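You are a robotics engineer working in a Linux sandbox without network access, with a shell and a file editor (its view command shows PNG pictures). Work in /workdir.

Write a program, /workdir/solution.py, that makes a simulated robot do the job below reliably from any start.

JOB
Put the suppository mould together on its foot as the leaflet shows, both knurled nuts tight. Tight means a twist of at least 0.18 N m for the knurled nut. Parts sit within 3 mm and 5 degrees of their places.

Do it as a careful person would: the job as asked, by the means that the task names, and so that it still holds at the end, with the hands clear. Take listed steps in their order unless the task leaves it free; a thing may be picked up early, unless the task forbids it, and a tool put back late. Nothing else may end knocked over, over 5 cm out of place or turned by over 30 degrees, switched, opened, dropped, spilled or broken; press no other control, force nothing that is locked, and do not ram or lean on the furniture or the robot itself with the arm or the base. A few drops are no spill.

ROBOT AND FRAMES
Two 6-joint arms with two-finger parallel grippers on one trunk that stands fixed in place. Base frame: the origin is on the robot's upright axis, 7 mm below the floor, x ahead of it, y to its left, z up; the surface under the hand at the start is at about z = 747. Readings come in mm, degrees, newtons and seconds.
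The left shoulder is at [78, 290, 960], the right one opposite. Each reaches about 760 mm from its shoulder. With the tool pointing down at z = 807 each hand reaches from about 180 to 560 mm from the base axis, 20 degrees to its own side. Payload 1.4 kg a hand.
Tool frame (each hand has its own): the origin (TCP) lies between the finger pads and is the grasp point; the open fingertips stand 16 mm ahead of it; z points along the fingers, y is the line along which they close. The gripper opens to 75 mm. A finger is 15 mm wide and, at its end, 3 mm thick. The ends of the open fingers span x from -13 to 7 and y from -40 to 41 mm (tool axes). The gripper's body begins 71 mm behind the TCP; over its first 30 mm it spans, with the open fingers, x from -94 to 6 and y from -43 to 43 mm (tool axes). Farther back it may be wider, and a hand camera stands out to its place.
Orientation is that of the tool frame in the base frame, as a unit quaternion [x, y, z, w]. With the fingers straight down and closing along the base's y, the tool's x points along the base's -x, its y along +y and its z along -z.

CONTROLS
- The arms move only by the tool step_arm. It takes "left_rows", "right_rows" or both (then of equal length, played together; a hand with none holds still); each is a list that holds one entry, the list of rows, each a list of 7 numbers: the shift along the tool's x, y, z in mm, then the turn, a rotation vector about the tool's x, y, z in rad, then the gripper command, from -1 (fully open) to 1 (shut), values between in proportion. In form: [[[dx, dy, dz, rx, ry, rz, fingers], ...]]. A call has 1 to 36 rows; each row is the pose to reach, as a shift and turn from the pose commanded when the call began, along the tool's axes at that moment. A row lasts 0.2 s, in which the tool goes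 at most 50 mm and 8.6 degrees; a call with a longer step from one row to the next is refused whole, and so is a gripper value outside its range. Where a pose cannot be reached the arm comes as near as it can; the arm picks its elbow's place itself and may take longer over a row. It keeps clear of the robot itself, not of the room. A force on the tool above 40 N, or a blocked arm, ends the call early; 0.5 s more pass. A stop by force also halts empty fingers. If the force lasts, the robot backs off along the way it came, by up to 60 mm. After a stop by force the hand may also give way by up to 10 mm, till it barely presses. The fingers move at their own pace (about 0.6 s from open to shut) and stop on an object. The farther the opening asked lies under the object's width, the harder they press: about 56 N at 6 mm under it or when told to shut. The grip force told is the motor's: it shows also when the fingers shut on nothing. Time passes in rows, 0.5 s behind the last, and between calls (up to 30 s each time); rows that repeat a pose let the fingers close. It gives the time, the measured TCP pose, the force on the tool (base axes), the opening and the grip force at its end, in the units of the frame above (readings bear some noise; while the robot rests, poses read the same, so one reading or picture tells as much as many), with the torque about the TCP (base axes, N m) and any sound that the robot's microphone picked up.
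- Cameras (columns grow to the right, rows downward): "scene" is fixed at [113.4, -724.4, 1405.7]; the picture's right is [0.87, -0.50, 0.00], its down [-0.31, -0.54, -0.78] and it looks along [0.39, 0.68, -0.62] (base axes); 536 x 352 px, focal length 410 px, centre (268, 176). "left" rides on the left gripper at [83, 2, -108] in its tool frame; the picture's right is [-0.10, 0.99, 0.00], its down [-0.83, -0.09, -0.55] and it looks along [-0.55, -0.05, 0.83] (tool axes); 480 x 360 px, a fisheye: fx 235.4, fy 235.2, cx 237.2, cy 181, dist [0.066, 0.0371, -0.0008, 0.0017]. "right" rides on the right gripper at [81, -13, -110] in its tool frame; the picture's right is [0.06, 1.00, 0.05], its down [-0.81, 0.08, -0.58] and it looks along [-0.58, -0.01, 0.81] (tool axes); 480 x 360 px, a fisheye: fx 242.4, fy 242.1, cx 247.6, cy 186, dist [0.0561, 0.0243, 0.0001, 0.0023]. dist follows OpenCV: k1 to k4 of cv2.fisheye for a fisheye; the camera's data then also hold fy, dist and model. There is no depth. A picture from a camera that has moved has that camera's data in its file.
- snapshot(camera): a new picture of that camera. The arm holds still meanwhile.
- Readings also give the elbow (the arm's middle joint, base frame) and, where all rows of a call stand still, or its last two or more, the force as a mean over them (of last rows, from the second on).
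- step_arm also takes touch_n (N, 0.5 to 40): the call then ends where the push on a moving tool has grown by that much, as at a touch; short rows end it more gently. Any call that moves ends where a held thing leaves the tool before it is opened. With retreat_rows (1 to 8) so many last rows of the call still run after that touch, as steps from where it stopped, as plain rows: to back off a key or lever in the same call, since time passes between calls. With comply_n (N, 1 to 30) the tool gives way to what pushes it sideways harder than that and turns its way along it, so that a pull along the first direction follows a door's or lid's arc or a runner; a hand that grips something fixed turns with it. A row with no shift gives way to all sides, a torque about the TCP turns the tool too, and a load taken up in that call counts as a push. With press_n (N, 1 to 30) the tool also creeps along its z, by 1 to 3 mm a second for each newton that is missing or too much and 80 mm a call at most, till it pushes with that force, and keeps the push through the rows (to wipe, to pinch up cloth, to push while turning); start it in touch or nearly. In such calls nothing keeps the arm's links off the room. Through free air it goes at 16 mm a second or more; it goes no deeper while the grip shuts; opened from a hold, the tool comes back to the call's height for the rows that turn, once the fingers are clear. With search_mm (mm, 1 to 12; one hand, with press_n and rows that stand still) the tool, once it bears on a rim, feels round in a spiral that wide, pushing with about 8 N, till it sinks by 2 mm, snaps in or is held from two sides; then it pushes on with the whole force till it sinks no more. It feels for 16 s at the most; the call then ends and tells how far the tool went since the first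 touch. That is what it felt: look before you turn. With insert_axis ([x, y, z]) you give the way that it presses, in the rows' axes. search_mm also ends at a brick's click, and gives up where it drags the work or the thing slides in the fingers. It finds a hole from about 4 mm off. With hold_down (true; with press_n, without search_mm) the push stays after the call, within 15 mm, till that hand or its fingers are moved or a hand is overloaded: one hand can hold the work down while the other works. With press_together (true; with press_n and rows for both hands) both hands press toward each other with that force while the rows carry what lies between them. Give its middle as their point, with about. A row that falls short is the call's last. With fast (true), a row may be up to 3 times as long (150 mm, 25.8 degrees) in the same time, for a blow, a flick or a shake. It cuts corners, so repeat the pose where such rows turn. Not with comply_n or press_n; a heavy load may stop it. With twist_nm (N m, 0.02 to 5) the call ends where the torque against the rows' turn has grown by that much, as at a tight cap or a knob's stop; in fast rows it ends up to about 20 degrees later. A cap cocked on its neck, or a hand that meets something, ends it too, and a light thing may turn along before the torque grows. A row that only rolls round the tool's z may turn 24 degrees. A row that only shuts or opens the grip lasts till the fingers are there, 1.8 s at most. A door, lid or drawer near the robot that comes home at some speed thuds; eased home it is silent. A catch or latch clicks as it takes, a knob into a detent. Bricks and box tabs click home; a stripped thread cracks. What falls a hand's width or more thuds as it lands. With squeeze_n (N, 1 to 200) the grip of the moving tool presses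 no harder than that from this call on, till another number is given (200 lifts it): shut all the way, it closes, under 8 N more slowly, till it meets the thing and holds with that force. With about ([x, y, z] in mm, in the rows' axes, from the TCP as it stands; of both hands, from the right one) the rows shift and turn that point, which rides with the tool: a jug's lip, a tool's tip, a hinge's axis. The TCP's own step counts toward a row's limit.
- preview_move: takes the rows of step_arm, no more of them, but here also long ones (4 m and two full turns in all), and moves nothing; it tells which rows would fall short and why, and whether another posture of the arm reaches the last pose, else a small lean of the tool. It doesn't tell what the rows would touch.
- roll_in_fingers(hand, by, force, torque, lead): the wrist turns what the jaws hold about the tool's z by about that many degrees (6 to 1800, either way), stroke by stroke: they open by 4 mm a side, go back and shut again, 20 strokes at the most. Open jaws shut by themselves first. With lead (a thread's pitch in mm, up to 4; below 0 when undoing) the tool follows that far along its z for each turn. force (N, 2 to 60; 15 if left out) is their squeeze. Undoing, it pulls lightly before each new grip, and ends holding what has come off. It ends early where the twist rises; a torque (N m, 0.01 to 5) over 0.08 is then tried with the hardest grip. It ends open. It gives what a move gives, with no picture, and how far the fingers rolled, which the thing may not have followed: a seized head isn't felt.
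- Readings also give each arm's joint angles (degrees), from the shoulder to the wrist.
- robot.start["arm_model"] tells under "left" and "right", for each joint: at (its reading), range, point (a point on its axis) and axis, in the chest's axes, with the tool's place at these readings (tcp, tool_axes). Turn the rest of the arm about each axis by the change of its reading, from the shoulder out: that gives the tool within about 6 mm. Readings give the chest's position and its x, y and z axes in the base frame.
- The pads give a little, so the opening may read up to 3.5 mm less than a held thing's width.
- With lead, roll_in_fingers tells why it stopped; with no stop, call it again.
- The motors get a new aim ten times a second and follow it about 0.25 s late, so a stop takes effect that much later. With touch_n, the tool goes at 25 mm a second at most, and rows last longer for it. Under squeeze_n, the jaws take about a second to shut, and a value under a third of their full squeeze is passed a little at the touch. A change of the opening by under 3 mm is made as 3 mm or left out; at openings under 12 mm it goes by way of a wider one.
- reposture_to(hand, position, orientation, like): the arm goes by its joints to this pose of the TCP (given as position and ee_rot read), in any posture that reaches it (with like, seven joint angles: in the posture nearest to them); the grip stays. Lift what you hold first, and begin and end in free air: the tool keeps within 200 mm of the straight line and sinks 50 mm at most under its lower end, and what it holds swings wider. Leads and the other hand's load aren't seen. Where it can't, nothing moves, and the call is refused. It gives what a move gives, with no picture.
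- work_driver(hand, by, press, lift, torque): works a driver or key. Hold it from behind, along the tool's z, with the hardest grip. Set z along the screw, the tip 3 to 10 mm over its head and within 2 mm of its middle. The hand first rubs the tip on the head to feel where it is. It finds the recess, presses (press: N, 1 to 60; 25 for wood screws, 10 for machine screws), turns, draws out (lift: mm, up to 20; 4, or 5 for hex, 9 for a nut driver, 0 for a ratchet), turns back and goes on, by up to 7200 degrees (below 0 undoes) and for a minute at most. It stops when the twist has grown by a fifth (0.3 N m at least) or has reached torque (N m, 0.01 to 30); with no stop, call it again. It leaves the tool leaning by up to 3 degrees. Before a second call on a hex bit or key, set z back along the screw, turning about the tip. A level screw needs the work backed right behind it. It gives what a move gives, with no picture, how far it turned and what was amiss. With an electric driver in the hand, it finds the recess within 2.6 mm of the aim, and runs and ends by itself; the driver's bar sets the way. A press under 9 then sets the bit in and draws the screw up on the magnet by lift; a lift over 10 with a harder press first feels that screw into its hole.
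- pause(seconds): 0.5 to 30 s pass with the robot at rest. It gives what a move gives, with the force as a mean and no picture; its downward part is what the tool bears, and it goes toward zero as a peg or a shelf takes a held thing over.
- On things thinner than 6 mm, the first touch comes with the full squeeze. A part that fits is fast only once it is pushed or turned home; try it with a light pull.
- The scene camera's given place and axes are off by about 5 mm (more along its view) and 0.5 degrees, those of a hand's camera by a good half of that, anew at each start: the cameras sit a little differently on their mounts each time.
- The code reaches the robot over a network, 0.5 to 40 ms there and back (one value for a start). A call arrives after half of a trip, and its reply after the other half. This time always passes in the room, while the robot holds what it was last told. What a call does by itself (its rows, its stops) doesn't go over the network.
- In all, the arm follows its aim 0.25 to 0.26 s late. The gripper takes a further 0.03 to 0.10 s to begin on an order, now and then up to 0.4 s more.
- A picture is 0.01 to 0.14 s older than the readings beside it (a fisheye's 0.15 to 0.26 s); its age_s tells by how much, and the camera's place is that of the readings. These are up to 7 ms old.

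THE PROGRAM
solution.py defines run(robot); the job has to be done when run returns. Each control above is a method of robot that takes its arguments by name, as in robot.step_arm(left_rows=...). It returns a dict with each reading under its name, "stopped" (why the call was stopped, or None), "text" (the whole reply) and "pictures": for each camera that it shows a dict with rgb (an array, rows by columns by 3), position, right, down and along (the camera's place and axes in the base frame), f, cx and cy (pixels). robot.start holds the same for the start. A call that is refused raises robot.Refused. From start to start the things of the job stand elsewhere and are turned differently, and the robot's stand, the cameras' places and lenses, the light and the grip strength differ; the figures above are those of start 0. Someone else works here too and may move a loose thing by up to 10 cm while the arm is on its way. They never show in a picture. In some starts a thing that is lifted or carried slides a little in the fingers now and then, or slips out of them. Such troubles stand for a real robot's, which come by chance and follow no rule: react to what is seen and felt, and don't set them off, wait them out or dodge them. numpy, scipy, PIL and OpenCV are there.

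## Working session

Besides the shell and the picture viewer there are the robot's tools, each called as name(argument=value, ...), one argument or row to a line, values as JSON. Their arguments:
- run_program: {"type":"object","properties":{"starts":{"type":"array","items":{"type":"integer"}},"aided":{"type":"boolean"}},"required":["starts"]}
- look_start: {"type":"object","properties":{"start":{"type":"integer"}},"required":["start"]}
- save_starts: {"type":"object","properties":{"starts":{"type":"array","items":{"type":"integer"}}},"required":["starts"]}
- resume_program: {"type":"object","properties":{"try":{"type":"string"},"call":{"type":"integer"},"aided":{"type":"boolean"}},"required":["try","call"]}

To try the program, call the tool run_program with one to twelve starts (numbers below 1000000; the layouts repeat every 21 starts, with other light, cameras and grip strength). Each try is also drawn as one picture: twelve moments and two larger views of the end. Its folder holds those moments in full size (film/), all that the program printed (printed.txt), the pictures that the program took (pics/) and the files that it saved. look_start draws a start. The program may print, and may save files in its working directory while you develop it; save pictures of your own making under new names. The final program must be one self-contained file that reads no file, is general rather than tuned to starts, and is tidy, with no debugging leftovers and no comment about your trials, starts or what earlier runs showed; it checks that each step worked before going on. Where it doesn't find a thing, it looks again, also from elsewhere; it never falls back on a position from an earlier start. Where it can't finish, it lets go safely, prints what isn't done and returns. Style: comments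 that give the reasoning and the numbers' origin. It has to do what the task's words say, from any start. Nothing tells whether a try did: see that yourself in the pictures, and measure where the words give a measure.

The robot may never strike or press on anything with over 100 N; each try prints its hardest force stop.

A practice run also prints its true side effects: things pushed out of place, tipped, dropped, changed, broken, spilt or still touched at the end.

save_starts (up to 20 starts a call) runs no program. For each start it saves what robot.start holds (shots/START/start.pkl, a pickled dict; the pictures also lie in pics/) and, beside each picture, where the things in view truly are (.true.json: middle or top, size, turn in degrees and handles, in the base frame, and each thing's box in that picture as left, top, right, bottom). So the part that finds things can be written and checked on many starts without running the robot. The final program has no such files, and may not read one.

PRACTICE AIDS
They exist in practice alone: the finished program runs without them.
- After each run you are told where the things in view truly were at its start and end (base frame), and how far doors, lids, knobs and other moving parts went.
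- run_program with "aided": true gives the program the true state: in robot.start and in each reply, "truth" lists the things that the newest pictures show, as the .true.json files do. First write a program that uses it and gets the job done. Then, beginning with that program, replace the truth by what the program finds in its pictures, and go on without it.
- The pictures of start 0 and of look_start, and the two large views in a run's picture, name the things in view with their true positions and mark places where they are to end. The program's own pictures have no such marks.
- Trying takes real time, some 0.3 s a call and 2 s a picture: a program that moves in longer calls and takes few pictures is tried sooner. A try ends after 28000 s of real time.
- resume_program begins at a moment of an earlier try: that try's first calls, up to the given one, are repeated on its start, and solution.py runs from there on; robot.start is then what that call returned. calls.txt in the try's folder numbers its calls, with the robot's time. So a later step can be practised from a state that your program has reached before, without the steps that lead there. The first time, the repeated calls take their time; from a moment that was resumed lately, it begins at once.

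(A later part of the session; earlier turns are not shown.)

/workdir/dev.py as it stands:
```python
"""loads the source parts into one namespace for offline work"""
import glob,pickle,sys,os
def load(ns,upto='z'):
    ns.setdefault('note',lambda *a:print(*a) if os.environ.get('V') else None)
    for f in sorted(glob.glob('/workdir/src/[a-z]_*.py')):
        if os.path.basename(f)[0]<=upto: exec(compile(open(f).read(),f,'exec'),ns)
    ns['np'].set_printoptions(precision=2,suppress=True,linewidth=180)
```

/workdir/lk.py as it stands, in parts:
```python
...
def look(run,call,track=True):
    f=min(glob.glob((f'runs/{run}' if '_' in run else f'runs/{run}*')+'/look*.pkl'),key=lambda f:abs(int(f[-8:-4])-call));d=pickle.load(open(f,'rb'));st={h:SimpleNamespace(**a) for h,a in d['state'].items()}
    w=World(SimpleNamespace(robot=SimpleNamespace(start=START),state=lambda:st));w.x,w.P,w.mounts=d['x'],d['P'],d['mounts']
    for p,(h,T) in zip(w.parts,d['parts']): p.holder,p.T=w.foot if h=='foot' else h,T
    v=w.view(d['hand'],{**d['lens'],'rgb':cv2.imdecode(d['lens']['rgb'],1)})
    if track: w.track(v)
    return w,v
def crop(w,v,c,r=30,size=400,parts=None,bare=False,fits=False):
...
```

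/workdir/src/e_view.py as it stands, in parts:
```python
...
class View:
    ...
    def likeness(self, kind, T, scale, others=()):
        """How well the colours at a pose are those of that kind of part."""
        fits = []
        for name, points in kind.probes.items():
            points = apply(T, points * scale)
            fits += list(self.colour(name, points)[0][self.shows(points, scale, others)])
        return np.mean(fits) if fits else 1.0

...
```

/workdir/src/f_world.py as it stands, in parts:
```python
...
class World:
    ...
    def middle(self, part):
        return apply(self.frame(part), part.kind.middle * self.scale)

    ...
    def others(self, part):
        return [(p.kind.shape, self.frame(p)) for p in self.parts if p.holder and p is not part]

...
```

```bash
cd /workdir && cat src/i_mover.py src/c_parts.py; cat d.sh; ls runs | tail -12
```

```text
# ----------------------------------------------------------------------------------------------
# Moving and looking, in true poses
# ----------------------------------------------------------------------------------------------

PARKED = {hand: np.array([35 * side, 4, 100, 74, 90, 0]) for hand, side in SIDE.items()}
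DROOP = np.array([0, .25, .1, 0, 0, 0])     # where an empty arm comes to rest beyond its command
# Where each camera looks at the bench from: the wrist's bearing (inward) and distance, the hand's
# turn, the TCP's height and the tool's lean. They keep short of the tall things at the back.
LOOKOUTS = [(10, 300, 0, 930, 10), (50, 340, 0, 930, 10), (45, 450, -90, 950, 8), (15, 450, -90, 950, 8),
            (-15, 420, -80, 975, 0), (-35, 420, 80, 975, 8), (-5, 450, 90, 950, 0), (25, 450, 90, 950, 8)]


def lookout(hand, bearing, distance, turn, height, lean):
    inward = -SIDE[hand]
    R = rz(inward * (bearing + turn)) @ ry(lean) @ DOWN
    wrist = SHOULDER[hand] * [1, 1, 0] + rz(inward * bearing) @ [distance, 0, height + WRIST_TO_TCP[2]]
    return joints(hand, pose(R, wrist + R @ WRIST_TO_TCP))


class Mover:
    def __init__(self, robot):
        self.robot, self.arms = robot, Arms(robot)
        self.world = World(self.arms)
        self.space = Space(self.world)
        self.trim = {hand: np.zeros(6) for hand in SIDE}
        self.searches = self.setbacks = 0

    def load(self, hand):
        return next((part for part in self.world.parts if part.holder == hand), None)

    # ---- moving ------------------------------------------------------------------------------

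    def move(self, hand, path, force=0 * Z, **options):
        """Takes the joints along path while the tool bears its load and exerts force. The last posture
        is repeated, as the next picture will be a quarter of a second old."""
        if self.load(hand):
            force = force + WEIGHTS[self.load(hand).name] * self.world.scale ** 3 * Z
        path = [q + lead(hand, q, force) + self.trim[hand] - DROOP for q in path]
        self.command(hand, path + 2 * path[-1:], **options)

    def command(self, hand, path, **options):
        stopped = self.arms.play(hand, path, **options)
        self.world.follow(self.arms.state())
        if stopped:
            raise Mishap(f"the {hand} arm stopped: {stopped}")

    def posture(self, hand, T):
        q = self.world.posture(hand, T)
        if leeway(q) < -3:
            raise Mishap(f"the {hand} arm does not reach")
        return q

    def straight(self, hand, T, step=5.0):
        """The postures along a straight line to T, each led by the friction of the joints that move."""
        start = self.world.tool(hand)
        d = gap(T, start)
        rows = 2 + int(max(norm(d[:3]) / step, np.degrees(norm(d[3:])) / 4))
        path = np.array([self.posture(hand, nudged(start, d * t)) for t in np.linspace(0, 1, rows + 1)])
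        return path[1:] + .8 * FRICTION * np.tanh(np.diff(path, axis=0) * rows / .15)

    def glide(self, hand, T, step=5.0, force=0 * Z):
        self.move(hand, self.straight(hand, T, step), force)

    def settle(self, hand, T, within=1.0, tries=4, size=2.0):
        """Brings the tool to T in free air, shaking out the friction and trimming off what remains."""
        for _ in range(tries):
            self.move(hand, shaken(self.arms.q(hand), self.posture(hand, T), size))
            d, lag = gap(T, self.world.tool(hand)), self.posture(hand, T) - self.arms.q(hand)
            note("  settle", d[:3], np.degrees(d[3:]), "lag", lag)  #DEV
            if norm(d * [1, 1, .35, 40, 40, 60]) < within:
                return
            self.trim[hand] += lag * (.4 + .6 * ramp(abs(lag), .15, .4))

    def fingers(self, hand, opening, squeeze=None):
        self.arms.opening[hand] = opening
        self.command(hand, [self.arms.aim[hand]] * 2, **({"squeeze_n": squeeze} if squeeze else {}))
        return self.world.state[hand].opening

    def outline(self, hand):
        """Points of the hand and its load, in the tool frame."""
        part = self.load(hand)
        fingers = [finger_points(round(o)) for o in (self.arms.opening[hand], self.world.state[hand].opening)]
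        return np.vstack([HAND_POINTS, *fingers] + ([apply(part.T, part.kind.hull * self.world.scale)] if part else []))

    def route(self, hand, a, b):
        """Postures to pass between a and b: none if the way is free, else higher ones, else nearer ones."""
        world, points = self.world, self.outline(hand)

        def height(q):
            return apply(world.tool(hand, q), points)[:, 2].min() - world.table

        def room(q):
            return self.space.room(apply(world.tool(hand, q), points), enough=min(25.0, height(q)))

        def raised(q, level):
            while height(q) < level and q[1] > LOWEST[1]:
                above = world.posture(hand, shift(8 * Z) @ world.tool(hand, q))
                q = above if leeway(above) > 0 else np.minimum(q + [0, -1, 0, 1, 0, 0], HIGHEST)
            return q

        def drawn_in(q):
            return np.r_[q[0], PARKED[hand][1:5], q[5]]

        routes = [[a, b]] + [[a, raised(a, level), raised(b, level), b] for level in (60, 95, 125, 160, 195)]
        routes.append(routes[-1][:2] + [drawn_in(a), drawn_in(b)] + routes[-1][2:])
        wanted, rooms = min(22.0, room(a), room(b)) - 1, []
        for stops in routes:
            rooms.append(min(room(q) for u, v in zip(stops, stops[1:]) for q in np.linspace(u, v, 2 + int(norm(v - u) / 2))))
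            if rooms[-1] > wanted:
                return stops
        if max(rooms) < min(4.0, wanted):
            raise Mishap(f"no free way for the {hand} arm")
        return routes[np.argmax(np.minimum(rooms, 13))]

    def travel(self, hand, q, opening=None):
        """Goes through free air to a posture. The other arm makes room first."""
        other = "left" if hand == "right" else "right"
        if q is not PARKED[hand] and abs(self.arms.q(other) - PARKED[other]).max() > 8:
            self.travel(other, PARKED[other])
        if not self.arms.aim_known[hand]:
            self.arms.reposture(hand, self.arms.aim[hand])
        if opening is not None:
            self.arms.opening[hand] = opening
        self.trim[hand] = np.zeros(6)
        stops = self.route(hand, self.arms.q(hand), q)
        self.move(hand, np.vstack([eased(u, v) for u, v in zip(stops, stops[1:])]))

    # ---- looking -----------------------------------------------------------------------------

    def picture(self, hand):
        return self.robot.snapshot(camera=hand)["pictures"][hand]

    def look(self, hand, strict=False):
        """Takes a picture. A part that has left its place is sought in the rest of it."""
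        world = self.world
        view = world.view(hand, self.picture(hand))
        keep(self, view)  #DEV
        world.track(view)
        gone = [part for part in view.missed if part.holder == "table" and (strict or world.vacated(view, part))]
        for part in gone:
            world.lose(part)
        world.discover([view], gone, .85)
        record(self, view, gone)  #DEV
        return view

    def vantages(self, point, across=0 * X):
        """Postures, each from another side, in which an empty hand looks aslant at a point from close by."""
        found = []
        for hand, turn in itertools.product(SIDE, range(0, 360, 30)):
            for lean, distance in itertools.product((0, 20, 40), (60, 110, 170)) if not self.load(hand) else ():
                R = rz(turn) @ ry(-lean) @ DOWN
                T = pose(R, point - distance * R[:, 2])
                cost = self.space.strain(hand, T, 0, rise=0) + abs(lean - 25) / 40 + distance / 50 + 2 * abs(rz(turn)[:, 0] @ across)
                if cost < np.inf:
                    sight = np.linspace(apply(T, self.world.mounts[hand][:3, 3]), point, 12)
                    cost += 3 * (self.space.fixed(sight).min() < 10)
                    found.append((cost, turn, hand, self.world.posture(hand, T)))
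        while found:
            _, turn, hand, q = min(found, key=lambda post: post[0])
            yield hand, q
            found = [post for post in found if abs(wrap(post[1] - turn)) > 40]

    def peer(self, hand, q):
        self.travel(hand, q, 0)
        return self.look(hand)

    def survey(self):
        """Looks at the whole bench with both hands, which also calibrates the arms."""
        world, views = self.world, []
        for hand in SIDE:
            world.measure_mount(hand, self.robot.start["pictures"][hand])
        for hand in SIDE:
            self.arms.reposture(hand, PARKED[hand])
        for hand in SIDE:
            for place in LOOKOUTS:
                self.move(hand, eased(self.arms.q(hand), lookout(hand, *place)))
                if self.arms.opening[hand]:
                    world.measure_mount(hand, self.picture(hand))
                    self.fingers(hand, 0)
                views.append(world.view(hand, self.picture(hand)))
            self.move(hand, eased(self.arms.q(hand), PARKED[hand]))
        world.calibrate(views)
        for view in views:
            world.track(view)
        world.discover(views, world.parts)
        for view in views:
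            world.track(view)
        self.space.carve(views)
        world.follow(self.arms.state())

    def seek(self, part):
        """Looks for a lost part. One that has been in a hand may have fallen onto others; a faint sight of it there
        is believed only when it is nowhere else."""
        return part.grip and self.scrutinise(part, .75) or self.scour(part) or part.grip and self.scrutinise(part, .4)

    def scrutinise(self, part, needed):
        """Looks closely at where a part was lost, from more sides unless it clearly lies on the table."""
        world, views = self.world, []
        for post in itertools.islice(self.vantages(np.r_[part.T[:2, 3], world.table + 60]), 3):
            views.append(self.peer(*post))
            world.discover(views[-1:], [part], .9)
            if part.holder:
                return True
        if len(views) > 1:
            world.triangulate(views, part, needed)
        return bool(part.holder)

    def scour(self, part):
        """Looks for a part on the table: from close to where it was, then from the lookouts, those that face that place
        first. Whatever faintly resembles it gets a close look. No two searches look from quite the same places."""
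        world, checked = self.world, []
        note("seek", part.name, part.T[:3, 3])  #DEV
        self.searches += 1
        vary = np.sin(self.searches * np.array([1, 2, 3, 4, 5])) * [8, 10, 10, 0, 0] - [0, 10, 0, 0, 0]
        last = np.r_[part.T[:2, 3], world.table + 20]

        def aside(post):
            camera = world.tool(*post) @ world.mounts[post[0]]
            return norm(camera[:2, 3] + 80 * camera[:2, 2] - last[:2])

        posts = [(hand, np.clip(lookout(hand, *(place + vary)), LOWEST, HIGHEST)) for hand in SIDE for place in LOOKOUTS]
        posts = [*itertools.islice(self.vantages(last + 40 * Z), 1), *sorted(posts, key=aside)]
        while posts and not part.holder:
            view = self.peer(*posts.pop(0))
            best = max(world.sightings(view, part, .42), key=lambda fit: fit.verdict, default=None)
            note("  sighting", best and (round(best.verdict, 2), best.T[:3, 3], part.kind.way(best.T), round(norm(best.T[:3, 3] - view.eye))))  #DEV
            if not best:
                continue
            spot = apply(best.T, part.kind.middle)
            again = any(norm(spot - other) < 25 for other in checked)
            if best.verdict > .75 - .13 * (again and norm(spot - last) < 220):
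                world.discover([view], [part], min(best.verdict - .05, .75))
            elif not again:
                checked.append(spot)
                posts[:0] = itertools.islice(self.vantages(spot), 2)
        return bool(part.holder)
# The kit at its nominal size, measured in close pictures. All of it may be a few percent larger or
# smaller by one common factor, which is estimated along with the poses.
STUD_X, PIN_X = 78.0, 54.0              # the holes' distances from a plate's middle
FOOT_TOP, STUD_TOP = 16.8, 67.6
PLATES = {"tip plate": 14.0, "barrel plate": 18.0, "pouring frame": 10.0}   # thickness, in the leaflet's order
*PLATE_LEVELS, STACK_TOP = FOOT_TOP + np.cumsum([0, *PLATES.values()])
PIN_SHAFT, PIN_LENGTH = 38.0, 51.5
NUT_HUB, NUT_HEIGHT = 16.8, 29.0
LID_PLUG, LID_HEIGHT = 6.0, 26.0
# In newtons, from how far the arm sags under them.
WEIGHTS = {"tip plate": 2.9, "barrel plate": 3.0, "pouring frame": 1.6, "nut": .8, "guide pin": .3, "lid": .2}


def standing(shape, R):
    """The pose in which a shape, turned by R, stands on the plane z = 0."""
    return pose(R, -Z * (shape.hull() @ R[2]).min())


class Kind:
    """A sort of part: its shape, points of known colour, and the ways in which it can lie (the usual one first)."""

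    def __init__(self, name, shape, probes, ways, count=1):
        self.name, self.shape, self.count = name, shape, count
        self.probes = {colour: np.array(list(points), float) for colour, points in probes.items()}
        self.ways = [way if way.shape == (4, 4) else standing(shape, way) for way in ways]
        self.hull = shape.hull()
        self.middle = (self.hull.min(0) + self.hull.max(0)) / 2 * Z
        self.round, self.radius = not shape.boxes, norm(self.hull).max()

    def way(self, T):
        """The number of the way of lying that is nearest to the pose T."""
        return int(np.argmax([-abs(way[2, 2] - T[2, 2]) if self.round else way[2, :3] @ T[2, :3] for way in self.ways]))

    def period(self, way):
        """After what turn about the vertical it looks the same again when it lies that way."""
        if self.round:
            return 1 if abs(way[2, 2]) > .9 else 360
        return 180 if abs(way[2, :3]).max() > .9 else 360


def plate_kind(name, colour, sides):
    """sides: how well the lower edges show; the polished walls mirror the mat."""
    top = PLATES[name]
    shape = Shape().box(92, 21.95, 0, top, bottom=(sides, 0.0), upright=sides)
    for s in (-1, 1):
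        shape.circle(s * STUD_X, 0, top, 4.5, 1, wall=-1).circle(s * PIN_X, 0, top, 4.3, 1, wall=-1)
    if name == "pouring frame":
        shape.rectangle(42.25, 15.25, top, 1, wall=-1)
    return Kind(name, shape, {colour: itertools.product((-85, -45, 0, 45, 85), (-18, 18), [top])}, [np.eye(3)])


def foot_kind():
    shape = Shape().box(109.5, 42.1, 3.3, FOOT_TOP - .3, top=(1.0, 0.0))
    for x in (-STUD_X, STUD_X):
        shape.cylinder(x, FOOT_TOP, 56, 3.95, weight=.5).cylinder(x, 56, 66, 3.9)
        shape.circle(x, 0, STUD_TOP, 2.8, 1, crease=.5, n=12)
    return Kind("foot", shape, {"dark": itertools.product((-100, -40, 40, 100), (-33, 0, 33), [12])}, [np.eye(4)])


def pin_kind():
    """The origin is at the tip, z runs to the head."""
    shape = Shape().cylinder(0, PIN_SHAFT, PIN_LENGTH, 7.85).cylinder(0, 5.5, PIN_SHAFT, 3.75, weight=.4)
    shape.cylinder(0, 0, 5.5, 1.9, 3.75, weight=.4).circle(0, 0, 0, 1.9, -1, .5, 0.0, n=8)
    shape.circle(0, 0, PIN_LENGTH, 7.6, 1, crease=0.0, n=24).circle(0, 0, PIN_SHAFT, 7.7, -1, crease=0.0, n=24)
    probes = {"dark": [(3, 0, 42), (-3, 0, 47), (0, 4, 45), (0, -4, 45)], "metal": [(0, 0, z) for z in (8, 15, 22)]}
    return Kind("guide pin", shape, probes, [pose(ry(83.2), 3.4 * Z), ry(180)], count=2)


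def nut_kind():
    shape = Shape().cylinder(0, 0, NUT_HUB, 8.55, weight=.6).cylinder(0, NUT_HUB, NUT_HEIGHT - 1, 14.15, weight=.6)
    shape.circle(0, 0, NUT_HEIGHT, 13.0, 1, n=32).circle(0, 0, NUT_HEIGHT, 4.3, 1, wall=-1)
    shape.circle(0, 0, NUT_HUB, 14.1, -1, .6, 0.0, n=32).circle(0, 0, 0, 8.55, -1, .6, 0.0).circle(0, 0, 0, 4.3, -1, wall=-1)
    probes = {"brass": [rz(a) @ (r, 0, z) for r, z in ((11.5, 27), (11.5, 19), (6, 2)) for a in range(0, 360, 60)]}
    return Kind("nut", shape, probes, [np.eye(3), ry(90), ry(71.5), ry(180)], count=2)


def lid_kind():
    """After a fall it may also rest on its knob, on one long edge, or on both."""
    none = (0.0, 0.0)
    shape = Shape().box(43.8, 18.85, LID_PLUG, 9, top=(1.0, 1.0), bottom=none, upright=0.0)
    shape.box(15.1, 5.45, 9, LID_HEIGHT, top=(.3, 0.0), bottom=none, upright=.3)
    shape.box(41, 14, 0, LID_PLUG, top=none, bottom=none, upright=0.0).rectangle(41, 14, 0, -1, wall=0)   # it shows from below only
    probes = {"light": itertools.product((-39, 0, 39), (-14, 14), [9])}
    return Kind("lid", shape, probes, [np.eye(3), rx(128.2), rx(180), rx(90)])


def block_kind():
    """The block that the pins are kept in. It is no part of the mould, only something to keep clear of."""
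    shape = Shape().box(45, 22.5, 0, 34, top=(1.0, .3), bottom=(1.0, .3))
    probes = {"bare": itertools.product((-40, 40), (-18, 18), (5, 29)), "light": [(0, 0, 34), (45, 0, 17), (0, 22, 17)]}
    return Kind("pin block", shape, probes, [np.eye(3), rx(90), ry(-90)])


KINDS = {kind.name: kind for kind in (
    foot_kind(), plate_kind("tip plate", "brass", .2), plate_kind("barrel plate", "light", 0.0),
    plate_kind("pouring frame", "blue", .3), block_kind(), lid_kind(), nut_kind(), pin_kind())}


#!/bin/bash
date; for R in runs/$1_*; do echo == $R $(head -2 $R/printed.txt | cut -c1-70); grep -E "DROP|MISHAP|triang|topple" $R/notes.txt | grep -v "practice drop" | sed 's/arm stopped: stopped in row//; s/; the commanded.*//; s/\.0,/,/g; s/  */ /g; s/MISHAP the/!/' | cut -c1-120 | uniq -f1 -c | sed 's/^ *1 //; s/^ *//' | head -${2:-14}; done
043_start75
043_start76
044_start77
044_start78
044_start79
044_start80
044_start81
044_start82
044_start83
044_start84
044_start85
044_start86
```

```bash
cd /workdir && for s in 78 79 82; do R=runs/044_start$s; echo == $R $(head -2 $R/printed.txt | cut -c1-90); grep -E "DROP|MISHAP|triang|topple" $R/notes.txt | grep -v "practice drop" | sed 's/arm stopped: stopped in row//; s/; the commanded.*//; s/\.0,/,/g; s/  */ /g; s/MISHAP the/!/' | cut -c1-120; done; cat lk.py | head -40
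```

```text
== runs/044_start78 Giving up: Mishap('the right arm stopped: stopped in row 9 (right hand): the held thing le Not done: guide pin, guide pin, nut, nut, lid.
52 ! right 9 (right hand): the held thing left the tool
185 DROP guide pin [-31. 0. 175.] {(48, -107, 6, 83), (194, 203, 6, 84)}
222 ! right 12 (right hand): the held thing left the tool
266 ! guide pin is not where it was
273 ! guide pin is not where it was
298 ! guide pin is not where it was
302 ! guide pin is not where it was
326 ! guide pin is not where it was
333 ! guide pin is not where it was
337 ! right 9 (right hand): the held thing left the tool
== runs/044_start79 Giving up: Mishap('there is no way to get at the lid'). Not done: lid.
378 ! right 13 (right hand): the held thing left the tool
392 triangulated nut 0.77 [180. 158. 12.] 69.36
545 DROP nut [ 57. 48. 106.] {(-76, 0, 72, 0), (63, 64, 14, 90)}
556 triangulated nut 0.77 [63. 64. 13.] 89.09
580 ! nut has been moved
590 triangulated nut 0.80 [148. 118. 14.] 88.36
730 DROP lid [-21. -14. 110.] {(-38, -96, 13, 127)}
740 triangulated lid 0.78 [-38. -94. 20.] 141.30
750 ! lid is not between the fingers
782 topple right 1 0.12
800 triangulated lid 0.80 [51. 97. 12.] 127.31
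807 !re is no way to get at the lid
827 ! lid is not where it was
838 triangulated lid 0.81 [ 39. 130. 13.] 123.01
845 !re is no way to get at the lid
866 ! lid has been moved
891 ! left 5 (left hand): the held thing left the tool
902 ! lid has been moved
911 triangulated lid 0.66 [644. 137. 126.] 40.58
917 !re is no way to get at the lid
== runs/044_start82 The mould is together and both nuts are tight. 3133 8
92 ! guide pin has turned in the fingers
299 ! left 13 (left hand): the held thing left the tool
433 ! left 12 (left hand): the held thing left the tool
613 ! right 7 (right hand): the held thing left the tool
656 DROP nut [-45. -32. 138.] {(-81, -244, 13, 90), (-80, -1, 75, 0)}
696 ! left 8 (left hand): the held thing left the tool
708 triangulated nut 0.73 [114. 127. 13.] 72.22
833 ! right 15 (right hand): the held thing left the tool
874 DROP lid [114. -29. 151.] {(131, -104, 13, 127)}
906 topple left 1 0.00
921 topple left 1 0.00
934 topple left 1 0.00
947 topple left 1 0.00
962 topple left 1 0.00
976 topple left 1 0.24
996 triangulated lid 0.90 [106. 169. 14.] 127.20
996 topple left 1 1.15
"""offline replay of one kept look"""
from dev import *
load(globals(),'j')
START=pickle.load(open('v/w0.pkl','rb'))['start']
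def look(run,call,track=True):
    f=min(glob.glob((f'runs/{run}' if '_' in run else f'runs/{run}*')+'/look*.pkl'),key=lambda f:abs(int(f[-8:-4])-call));d=pickle.load(open(f,'rb'));st={h:SimpleNamespace(**a) for h,a in d['state'].items()}
    w=World(SimpleNamespace(robot=SimpleNamespace(start=START),state=lambda:st));w.x,w.P,w.mounts=d['x'],d['P'],d['mounts']
    for p,(h,T) in zip(w.parts,d['parts']): p.holder,p.T=w.foot if h=='foot' else h,T
    v=w.view(d['hand'],{**d['lens'],'rgb':cv2.imdecode(d['lens']['rgb'],1)})
    if track: w.track(v)
    return w,v
def crop(w,v,c,r=30,size=400,parts=None,bare=False,fits=False):
    k=size/(2*r*v.lens['f']/norm(c-v.eye));c=v.project(c)
    M=np.array([[-k,0,size/2+k*c[0]],[0,-k,size/2+k*c[1]]]);im=cv2.warpAffine(np.ascontiguousarray(v.lens['rgb'][...,::-1]),M,(size,size),flags=cv2.INTER_CUBIC)
    im=(255*(im/max(np.percentile(im,99.5),60)).clip(0,1)**.8).astype(np.uint8)
    for p in parts or w.parts:
        if not p.holder: continue
        o=Outline(v,p.kind.shape,v.fits[p].T if fits and v.fits[p] else w.frame(p),w.scale,[] if bare else w.others(p))
        if not len(o.uv): continue
        off,st=v.match(o,2)
        for u,a,b in zip(o.uv,off,st): cv2.circle(im,tuple(np.round(M@np.r_[u,1]).astype(int)),1,(0,0,255) if b>0 and abs(a)<.9 else (255,255,0) if b>0 else (255,0,255),-1)
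    return im
```

```bash
cd /workdir && R=runs/044_start78; awk '$1>=222 && $1<=340' $R/notes.txt | grep -v settle | cut -c1-220 | head -70; cat src/zdev.py | head -60
```

```text
222 MISHAP the right arm stopped: stopped in row 12 (right hand): the held thing left the tool; the commanded pose is now the measured one
222 [574] CHECKPOINT guide pin
226   look r 
230   look l 
233   look l 
233 pick right guide pin 0 0 way 0
236   look r guid:0.81/1.0/0.6
238   look r guid:0.85/1.0/1.2
241   shut 15.10 16.59
242   look r guid:0.71/0.5/0.7
242   in hand [-0.19  0.94  2.3 ] [-0.1  -0.14  0.62]
244   look r guid:0.66/0.5/1.1
244 set down guide pin [316.79 -66.6  744.57]
247   look r guid:0.92/0.5/1.6
249   lower [ 0.74 -0.81 -1.15] [-0.42 -0.42  0.02] [-0.1, -0.8, -0.2] 2.08
253   look r guid:0.84/1.0/0.5
253 [641] CHECKPOINT guide pin
253 pick right guide pin -30 0 way 0
255   look r pin :0.88/0.7/1.8 guid:0.86/1.0/1.3
257   look r pin :0.60/0.5/1.2 guid:0.83/1.0/0.9
260   shut 15.10 16.59
261   look r pin :0.97/0.4/1.1 !guid:0.45/0.5/0.7
261   in hand [ 0.12 -0.46  1.67] [0.18 0.2  0.11]
263   look r pin :0.98/0.7/1.5 guid:0.86/0.5/0.5
263 fit guide pin
266   look r foot:0.95/0.1/1.3 pour:0.98/0.8/1.6 !guid:0.41/0.5/1.8
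266 MISHAP the guide pin is not where it was
266 [671] CHECKPOINT guide pin
268   look r pour:0.98/0.4/1.3 guid:0.68/0.5/1.7
268 fit guide pin
270   look r foot:0.90/0.1/0.8 pour:0.97/0.8/1.5 guid:0.92/0.5/1.0
273   look r foot:0.90/0.2/1.8 pour:0.96/0.8/0.9 !guid:0.19/0.5/0.6
273 MISHAP the guide pin is not where it was
273 [691] CHECKPOINT guide pin
275   look r !foot:0.92/0.1/0.5 pour:0.98/0.7/1.1 guid:0.94/0.5/0.8
275 set down guide pin [ 306.6  -563.21  744.18]
278   look r lid:1.00/1.0/1.7 guid:0.91/0.5/0.5
280   lower [ 0.14 -0.16  1.21] [ 0.05 -0.06 -0.14] [-0.1, -0.1, 1.2] 2.75
284   look r lid:1.00/1.0/1.4 guid:0.81/1.0/0.2
284 [716] CHECKPOINT guide pin
284 pick right guide pin -30 0 way 0
286   look r lid:1.00/1.0/1.1 guid:0.83/1.0/0.3
288   look r lid:0.99/1.0/1.2 nut:0.99/0.8/0.4 guid:0.84/1.0/0.4
292   shut 15.10 16.59
293   look r lid:0.99/1.0/1.7 nut:0.95/1.0/0.6 !guid:0.48/0.5/0.9
293   in hand [0.32 1.16 0.64] [-0.12 -0.02 -0.05]
295   look r lid:1.00/1.0/0.7 guid:0.97/0.5/1.6
295 fit guide pin
298   look r !foot:0.00/0.2/0.9 pour:0.98/0.8/1.3 !guid:0.27/0.5/0.8
298 MISHAP the guide pin is not where it was
298 [745] CHECKPOINT guide pin
300   look r pour:0.99/0.5/1.5 !guid:0.23/0.5/0.7
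300 fit guide pin
302   look r pour:0.97/0.8/2.0 !guid:0.11/0.5/0.6
302 MISHAP the guide pin is not where it was
302 [755] CHECKPOINT guide pin
304   look r pour:0.98/0.6/1.3 !guid:0.32/0.5/0.6
304 set down guide pin [ 246.8  -640.    744.33]
307   look r guid:0.96/0.5/1.3
309   lower [-1.49 -0.65  0.17] [-0.16  0.43 -0.04] [0.1, 0.0, 0.6] 3.20
313   look r guid:0.88/1.0/0.4
313 [780] CHECKPOINT guide pin
313 pick right guide pin -30 0 way 0
315   look r guid:0.85/1.0/1.1
317   look r guid:0.87/1.0/0.8
320   shut 15.10 16.59
321   look r guid:0.75/0.5/1.0
321   in hand [ 0.68 -0.23  0.88] [ 0.5   0.13 -0.52]
323   look r guid:0.96/0.5/1.1
323 fit guide pin


# ---- development hooks (not in the final build)
import pickle, time, traceback
np.set_printoptions(precision=2, suppress=True, linewidth=200)
DEV = SimpleNamespace(calls=0, looks=0, log=None, job=None, truth=None, mishaps=0, t0=time.time())
def note(*a):
    DEV.mishaps += a[0] == "MISHAP"
    if DEV.log is None: DEV.log = open("notes.txt", "w")
    print(DEV.calls, *(a[0] == "CHECKPOINT") * [f"[{time.time() - DEV.t0:.0f}]"], *[f"{x:.2f}" if isinstance(x, float) else x for x in a], file=DEV.log, flush=True)
class Counting:
    def __init__(s, robot): s.robot = robot; s.start = robot.start; s.Refused = robot.Refused
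    def __getattr__(s, name):
        f = getattr(s.robot, name)
        def g(**kw):
            DEV.calls += 1
            r = f(**kw)
            if name == "snapshot": DEV.truth = r.get("truth")
            if "heard" in r["text"] or "sound" in r["text"]: note("SOUND", [l for l in r["text"].splitlines() if "heard" in l or "sound" in l])
            return r
        return g
def record(job, v, gone=(), k=2):
    w = job.world
    im = cv2.resize(v.lens['rgb'][..., ::-1], None, fx=k, fy=k, interpolation=cv2.INTER_CUBIC).copy()
    for p in w.parts:
        if p.holder:
            o = Outline(v, p.kind.shape, w.frame(p), w.scale, w.others(p))
            for u in o.uv: cv2.circle(im, tuple(np.round((u + .5) * k - .5).astype(int)), 1, (0, 0, 255) if p in v.seen else (255, 255, 0), -1)
    cv2.imwrite(f"look{DEV.calls:04d}.jpg", im[::-1, ::-1], [1, 85])
    near = [(p, f) for p, f in v.fits.items() if f and (norm(f.T[:3, 3] - v.eye) < 230 or p in v.missed)]
    note("  look", v.hand[0], " ".join(f"{'' if p in v.seen else '!'}{p.name[:4]}:{f.verdict:.2f}/{f.share:.1f}/{f.surprise:.1f}" for p, f in near))
    for p in gone: note("GONE", p.name, p.holder, p.T[:3, 3], p.kind.way(p.T))
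def checkpoint(job, tag=""):
    w, a = job.world, job.arms
    extra = {k: v for k, v in vars(job).items() if k not in ("robot", "arms", "world", "space", "planner", "survey", "missing")}
    extra["steps"] = [SimpleNamespace(**{**vars(s), "part": s.part and w.parts.index(s.part)}) for s in job.steps]
    parts = [{k: ("foot" if isinstance(v, Part) else v) for k, v in vars(p).items() if k != "kind"} for p in w.parts]
    pickle.dump(dict(x=w.x, P=w.P, mounts=w.mounts, parts=parts, heights=job.space.heights, aim=a.aim, aim_known=a.aim_known, opening=a.opening,
                     reply={k: v for k, v in a.reply.items() if k != "pictures"}, extra=extra, calls=DEV.calls, start=job.robot.start), open(f"ck{DEV.calls}.pkl", "wb"))
    note("CHECKPOINT", tag)
def restore(cls, robot, path):
    d = pickle.load(open(path, "rb")); robot.start = d["start"]
    job = cls(robot); w, a = job.world, job.arms
    a.aim, a.aim_known, a.opening, a.reply = d["aim"], d["aim_known"], d["opening"], d["reply"]
    w.x, w.P, w.mounts, w.state = d["x"], d["P"], d["mounts"], a.state()
    for p, s in zip(w.parts, d["parts"]):
        vars(p).update(s); p.holder = w.foot if p.holder == "foot" else p.holder
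        if p.grip: vars(p.grip).setdefault("way", 0)
    job.space.heights = d["heights"]; job.space.carve([]); vars(job).update(d["extra"]); DEV.calls = d["calls"]
    for s in job.steps: s.part = vars(s).get("part") and w.parts[s.part]
    return job
def keep(job, v):
    w = job.world
    pickle.dump(dict(x=w.x, P=w.P, mounts=w.mounts, state={h: vars(a) for h, a in w.state.items()}, hand=v.hand, truth=DEV.truth, parts=[("foot" if isinstance(p.holder, Part) else p.holder, p.T) for p in w.parts],
                     lens={**v.lens, "rgb": cv2.imencode(".jpg", v.lens["rgb"], [1, 97, cv2.IMWRITE_JPEG_SAMPLING_FACTOR, cv2.IMWRITE_JPEG_SAMPLING_FACTOR_444])[1]}), open(f"look{DEV.calls:04d}.pkl", "wb"))
```

```bash
cd /workdir && export OMP_NUM_THREADS=1 OPENBLAS_NUM_THREADS=1 && cat > t29.py <<'E'
from lk import *
ims=[]
for c in (266,270,273,298,302,326):
    w,v=look('044_start78',c)
    p=[p for p in w.parts if p.holder=='right'][0]
    f=v.fits[p]
    print(c,f.verdict,f.support,f.surprise,v.likeness(p.kind,f.T,f.scale,w.others(p)),f.size,f.share)
    ims.append(crop(w,v,w.middle(p),35,330,parts=[p]))
cv2.imwrite('v/m.png',np.vstack([np.hstack(ims[:3]),np.hstack(ims[3:])]))
E
python3 t29.py; cat src/e_view.py
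```

```text
266 0.5969145533712822 0.8127326298762308 1.7618257184328725 0.46554621848739497 30.944346639570053 0.49367088607594917
270 0.9153427704466116 0.9153427704466116 0.9672991663988887 0.7602240896358544 30.943296401923995 0.49367088607594917
273 0.2013105859086759 0.8337340970927759 0.5716341600222444 0.22072829131652663 30.9448795433677 0.49367088607594917
298 0.7476738840218552 0.9431787158862271 1.3423182325123761 0.49859943977591037 31.984636662830034 0.5094936708860758
302 0.0 0.6627641640525334 0.540742373069228 0.09635854341736694 30.95299122345977 0.49367088607594917
326 0.472702617407926 0.8028298497365823 0.6798651880325948 0.39439775910364144 30.95378256143191 0.49367088607594917


# ----------------------------------------------------------------------------------------------
# One picture of a hand camera: colours to find parts by, edges to measure them by
# ----------------------------------------------------------------------------------------------

GAMMA = 2.2     # a blurred edge lies at the steepest step of the light itself, not of the pixel values


def ramp(value, zero, one):
    return np.clip((value - zero) / (one - zero), 0, 1)


def colour_maps(rgb):
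    """How well each pixel fits each colour, from 0 to 1. Colours are taken relative to the green
    mat in the same picture, which cancels the camera's cast and exposure."""
    r, g, b = np.log(cv2.GaussianBlur(rgb, (0, 0), .7) + 8).transpose(2, 0, 1)
    red, blue = r - g, b - g
    green = (red + blue < -.2) & (red < -.05) & (blue < -.02)
    red0, blue0, g0 = [np.median(c[green]) for c in (red, blue, g)] if green.sum() > 2000 else (-.22, -.22, 4.9)
    red, blue, bright = red - red0, blue - blue0, g - g0
    paler = (red + blue) / -(red0 + blue0)      # 0 for the mat's green, about 1 for grey
    brass = np.maximum(ramp(red - blue, .24, .36) * ramp(red, .12, .2), ramp(red - blue, .45, .6))  # olive where it mirrors the mat
    azure = ramp(blue - red, .1, .2) * ramp(blue, .12, .2)
    bare = np.maximum.reduce([ramp(paler, .35, .6), brass, azure])
    grey = bare * (1 - brass) * ramp(blue - red, .3, .2)
    return {"mat": 1 - bare, "bare": bare, "brass": brass, "blue": azure, "light": grey * ramp(bright, -.3, -.1),
            "dark": grey * ramp(bright, -.2, -.4), "metal": np.maximum(ramp(paler, .2, .45), ramp(abs(bright), .15, .35))}


def sample(image, uv):
    flat = uv.reshape(-1, 2).astype(np.float32)
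    padded = np.resize(flat, (len(flat) // 1024 + 1, 1024, 2))      # cv2.remap wants a picture-shaped map
    values = cv2.remap(image, padded, None, cv2.INTER_LINEAR, borderMode=cv2.BORDER_REPLICATE)
    return values.reshape(-1, *image.shape[2:])[:len(flat)].reshape(uv.shape[:-1] + image.shape[2:])


def scaled(T, scale):
    return pose(T[:3, :3] * scale, T[:3, 3])


class Outline:
    """The visible edge samples of a shape at some pose: pixels, normals, weights, and how each pixel
    moves with the shape's shift (mm), its turn about its origin (rad) and the scale."""

    def __init__(self, view, shape, T, scale, others):
        eye = apply(inv(T), view.eye) / scale
        local, along, weight = shape.edges(eye)
        facing = (weight > 0) & ~shape.hides(eye, local, -.3)
        local, along, weight = local[facing], along[facing], weight[facing]
        points = apply(T, local * scale)
        shown = view.shows(points, scale, others)
        self.share = weight[shown].sum() / max(weight.sum(), 1)
        points, along, weight = points[shown], along[shown] @ T[:3, :3].T, weight[shown]
        self.uv = view.project(points)
        per_mm = np.stack([(view.project(points + .01 * axis) - self.uv) / .01 for axis in (X, Y, Z)], -1)
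        tangent = np.einsum("nij,nj->ni", per_mm, along)
        self.weight = weight * np.minimum(norm(tangent) / 1.2, 1)     # crowded samples tell the same thing
        self.expected = self.weight * np.minimum(weight, 1)           # a faint edge may be missing altogether
        self.slack = np.maximum(1, .9 * view.lens["f"] / norm(points - view.eye))   # from close by, chamfers and glints count
        self.normal = unit(tangent) @ [[0, 1], [-1, 0]]
        lever = (points - T[:3, 3])[:, None]
        self.motion = np.dstack([per_mm, np.cross(lever, per_mm), np.sum(lever * per_mm, -1) / scale])
        self.across = np.einsum("ni,nij->nj", self.normal, self.motion)


class View:
    def __init__(self, picture, hand, state):
        self.lens, self.hand, self.state = picture, hand, state
        rgb = picture["rgb"].astype(np.float32)
        light = (rgb / 128) ** GAMMA / GAMMA
        channels = [light.mean(2), light[..., 0] - light[..., 1], .8 * (light[..., 2] - light[..., 1])]
        self.image = cv2.GaussianBlur(np.dstack(channels), (0, 0), .6)
        self.colours = {name: (255 * values).astype(np.uint8) for name, values in colour_maps(rgb).items()}
        self.clear = np.pad(np.ones(np.array(rgb.shape[:2]) - 6, np.float32), 3)
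        self.camera = np.eye(4)

    @property
    def eye(self):
        return self.camera[:3, 3]

    def project(self, points):
        x, y, z = np.moveaxis((points - self.eye) @ self.camera[:3, :3], -1, 0)
        r = np.sqrt(x * x + y * y) + 1e-9
        theta, k, lens = np.arctan2(r, z), self.lens["dist"], self.lens
        t = theta * theta
        d = theta * (1 + t * (k[0] + t * (k[1] + t * (k[2] + t * k[3])))) / r
        return np.stack([lens["cx"] + lens["f"] * x * d, lens["cy"] + lens["fy"] * y * d], -1)

    def paint(self, image, hull, value, margin):
        """Fills the pixels of a convex point set, and a margin of pixels round them."""
        hull = (hull[:, None] + hull[None]).reshape(-1, 3) / 2 if len(hull) < 10 else hull
        hull = hull[unit(hull - self.eye) @ self.camera[:3, 2] > .1]
        if len(hull):
            outline = cv2.convexHull(np.round(self.project(hull)).astype(np.int32))
            cv2.fillConvexPoly(image, outline, value)
            cv2.polylines(image, [outline], True, value, 2 * margin)

    def shows(self, points, scale=1.0, others=()):
        """Whether each point is in the picture and behind neither a hand nor one of the other (shape, pose)."""
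        shown = sample(self.clear, self.project(points)) > .5
        for shape, T in others:
            back = inv(T)
            shown &= ~shape.hides(apply(back, self.eye) / scale, apply(back, points) / scale, 1.0)
        return shown

    def colour(self, name, points):
        """The colour's fit at each point, and whether the point is clear of the hands."""
        uv = self.project(points)
        return sample(self.colours[name], uv) / 255, sample(self.clear, uv)

    def edge_maps(self):
        """For eight directions, how much of an edge facing that way is near each pixel."""
        gx, gy = (cv2.Sobel(self.image, -1, *d) / 8 for d in ((1, 0), (0, 1)))
        level = cv2.blur(self.image[..., 0], (5, 5)) * GAMMA + .03
        xx, xy, yy = (cv2.GaussianBlur(np.sum(p, 2) / level, (0, 0), .7) for p in (gx * gx, gx * gy, gy * gy))
        facing = [(xx - yy) * float(np.cos(2 * a)) + 2 * xy * float(np.sin(2 * a)) for a in np.arange(8) * np.pi / 8]
        return np.array([cv2.GaussianBlur(ramp(np.sqrt(np.maximum(f, 0)), .015, .09), (0, 0), 1.0) for f in facing], np.float16)

    def search(self, outline, spread, reach):
        """The change of pose, among those that the covariance spread allows and that move the outline
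        by at most reach pixels, which lays it best on the picture's edges."""
        values, vectors = np.linalg.eigh(spread)
        root = vectors * np.sqrt(np.maximum(values, 0))
        motion = outline.motion @ root
        values, vectors = np.linalg.eigh(np.einsum("n,nij,nik->jk", outline.weight / outline.weight.sum(), motion, motion))
        pixels = np.sqrt(np.maximum(values, 1e-9))
        step = 1.5
        if 3 * pixels.max() < 2 * step:
            return np.zeros(7)
        while np.prod(2 * (np.minimum(3 * pixels, reach) // step) + 1) > 12000:
            step *= 1.1
        counts = (np.minimum(3 * pixels, reach) // step).astype(int)
        grid = (np.indices(2 * counts + 1).reshape(7, -1).T - counts) * step / pixels
        few = slice(None, None, 1 + len(motion) // 90)
        uv = outline.uv[few] + np.tensordot(grid, motion[few] @ vectors, (1, 2))
        u, v = np.moveaxis(np.clip(uv + .5, 0, np.array(self.clear.shape[::-1]) - 1).astype(int), -1, 0)
        facing = np.round(heading(outline.normal[few].T) / 22.5).astype(int) % 8
        found = np.where(self.clear[v, u] > 0, self.edge_maps[facing, v, u], .25)
        score = found @ outline.weight[few] / outline.weight[few].sum() - .004 * np.sum(grid ** 2, 1)
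        return root @ vectors @ grid[score.argmax()]

    def match(self, outline, reach):
        """For each sample: the offset along its normal to a clear edge within reach pixels, and that edge's strength."""
        offsets = np.arange(-reach - 1, reach + 1.01, .5)
        uv = outline.uv[:, None] + outline.normal[:, None] * offsets[:, None]
        beside = .8 * outline.normal[:, None, ::-1] * [1, -1]
        lines = sample(self.image, np.stack([uv - beside, uv, uv + beside]))
        profile = lines.mean(0)
        slope = norm(profile[:, 2:] - profile[:, :-2])
        parallel = norm(lines[2] - lines[0])[:, 1:-1] < 1.1 * slope        # to within 35 degrees
        strength = parallel * slope / np.sqrt(cv2.blur(profile[..., 0], (7, 1))[:, 1:-1] * GAMMA + .03)
        a, b, c, strength, offsets = slope[:, :-2], slope[:, 1:-1], slope[:, 2:], strength[:, 1:-1], offsets[2:-2]
        strength = strength * ((b >= a) & (b > c) & (strength > .035))
        best = np.arange(len(b)), np.argmax(np.sqrt(strength) * np.exp(-(offsets / reach) ** 2), 1)
        between = np.clip(.25 * (a - c)[best] / np.minimum((a - 2 * b + c)[best], -1e-6), -.25, .25)
        return offsets[best[1]] + between, np.minimum(strength[best] / .12, 1)

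    def fit(self, shape, T, scale, spread, others=(), reach=25):
        """Lays a shape's edges on the picture's, starting from T and scale, whose covariance is spread.
        None if too little of it is in sight."""
        outline = Outline(self, shape, T, scale, others)
        if outline.weight.sum() < 6:
            return None
        change = self.search(outline, spread, reach)
        for window in (4, 3, 3, 2, 2):
            outline = Outline(self, shape, nudged(T, change[:6]), scale + change[6], others)
            if outline.weight.sum() < 6:
                return None
            offset, strength = self.match(outline, window + round(outline.slack.mean() - 1))
            weight = outline.weight * strength / (1 + (4 * offset / window / outline.slack) ** 2) ** 2 / outline.slack
            weight = weight / .3 ** 2 / (2 + weight.sum() / 60)    # the samples share part of their error
            information = outline.across.T @ (outline.across * weight[:, None])
            pull = outline.across.T @ (weight * offset) + information @ change
            change = spread @ np.linalg.solve(np.eye(7) + information @ spread, pull)
        support = np.average((strength > 0) * ramp(abs(offset) / outline.slack, 1.2, .6), weights=outline.expected)
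        return SimpleNamespace(T=nudged(T, change[:6]), scale=scale + change[6], information=information, pull=pull,
                               support=support, share=outline.share, size=outline.weight.sum(),
                               surprise=np.sqrt(max(change @ (pull - information @ change), 0)))

    def likeness(self, kind, T, scale, others=()):
        """How well the colours at a pose are those of that kind of part."""
        fits = []
        for name, points in kind.probes.items():
            points = apply(T, points * scale)
            fits += list(self.colour(name, points)[0][self.shows(points, scale, others)])
        return np.mean(fits) if fits else 1.0

    def candidates(self, kind, way, spots, scale):
        """The poses, with the part's middle at one of the spots on the table and lying that way, in
        which it has its own colour and mat all round; the best first."""
        base = scaled(way, scale)
        base[:3, 3] = way[2, 3] * scale * Z - (base[:3, :3] @ kind.middle) * [1, 1, 0]
        hull = apply(base, kind.hull)
        name, first = next(iter(kind.probes.items()))
        first = apply(base, first)
        tops = spots + first[:, 2].mean() * Z
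        uv, mm_per_pixel = self.project(tops), norm(tops - self.eye) / self.lens["f"]
        near = mm_per_pixel < 2.4
        for colour, within in ((name, norm(first[:, :2]).min() + 3), ("mat", np.ptp(hull, axis=0).min() + 25)):
            distance = cv2.distanceTransform((self.colours[colour] * self.clear < 128).astype(np.uint8), cv2.DIST_L2, 3)
            near &= sample(distance, uv) * mm_per_pixel < within
        turns = np.array([rz(a) for a in np.arange(0, kind.period(way), min(480 / norm(hull[:, :2]).max(), 20))])
        spot, turn = (a.ravel() for a in np.meshgrid(np.flatnonzero(near), np.arange(len(turns))))
        score = np.zeros(len(spot))

        def placed(points):
            return spots[spot, None] + (points @ turns.transpose(0, 2, 1))[turn]

        for name, points in [(name, first[[0, -1]])] + [(n, apply(base, p)) for n, p in kind.probes.items()]:
            fits, clear = self.colour(name, placed(points))
            fits = np.mean(fits * clear + .5 * (1 - clear), 1)
            spot, turn, score = (a[fits > .55] for a in (spot, turn, score + fits / (1 + len(kind.probes))))
        # Of two points just outside the part, one on the table and one level with its top, one is
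        # seen against the mat from wherever the camera looks.
        outward = np.array([rz(a)[0] for a in range(0, 360, 30)])
        half = np.ptp(hull, axis=0) / 2 + 6
        ring = half * outward / abs(outward).max(1, keepdims=True)
        low, high = (fits * clear + .5 * (1 - clear) for fits, clear in
                     (self.colour("mat", placed(ring + z * Z)) for z in (0, min(hull[:, 2].max(), 2 * first[:, 2].max()))))
        round_it = np.maximum(low, high).mean(1)
        score = (score + round_it) * (round_it > .55)
        found = []
        alike = .8 if kind.name == "nut" and len(turns) > 1 else -2     # a nut on its side is a blob: several turns are tried
        while len(found) < (kind.count + 2) * (3 if alike > 0 else 1) and score.any():
            i = score.argmax()
            found.append(pose(turns[turn[i]], spots[spot[i]]) @ pose(way[:3, :3], base[:3, 3]))
            score[(norm(spots[spot] - spots[spot[i]]) < 25) & (turns[turn, 0] @ turns[turn[i], 0] > alike)] = 0
        return found
```

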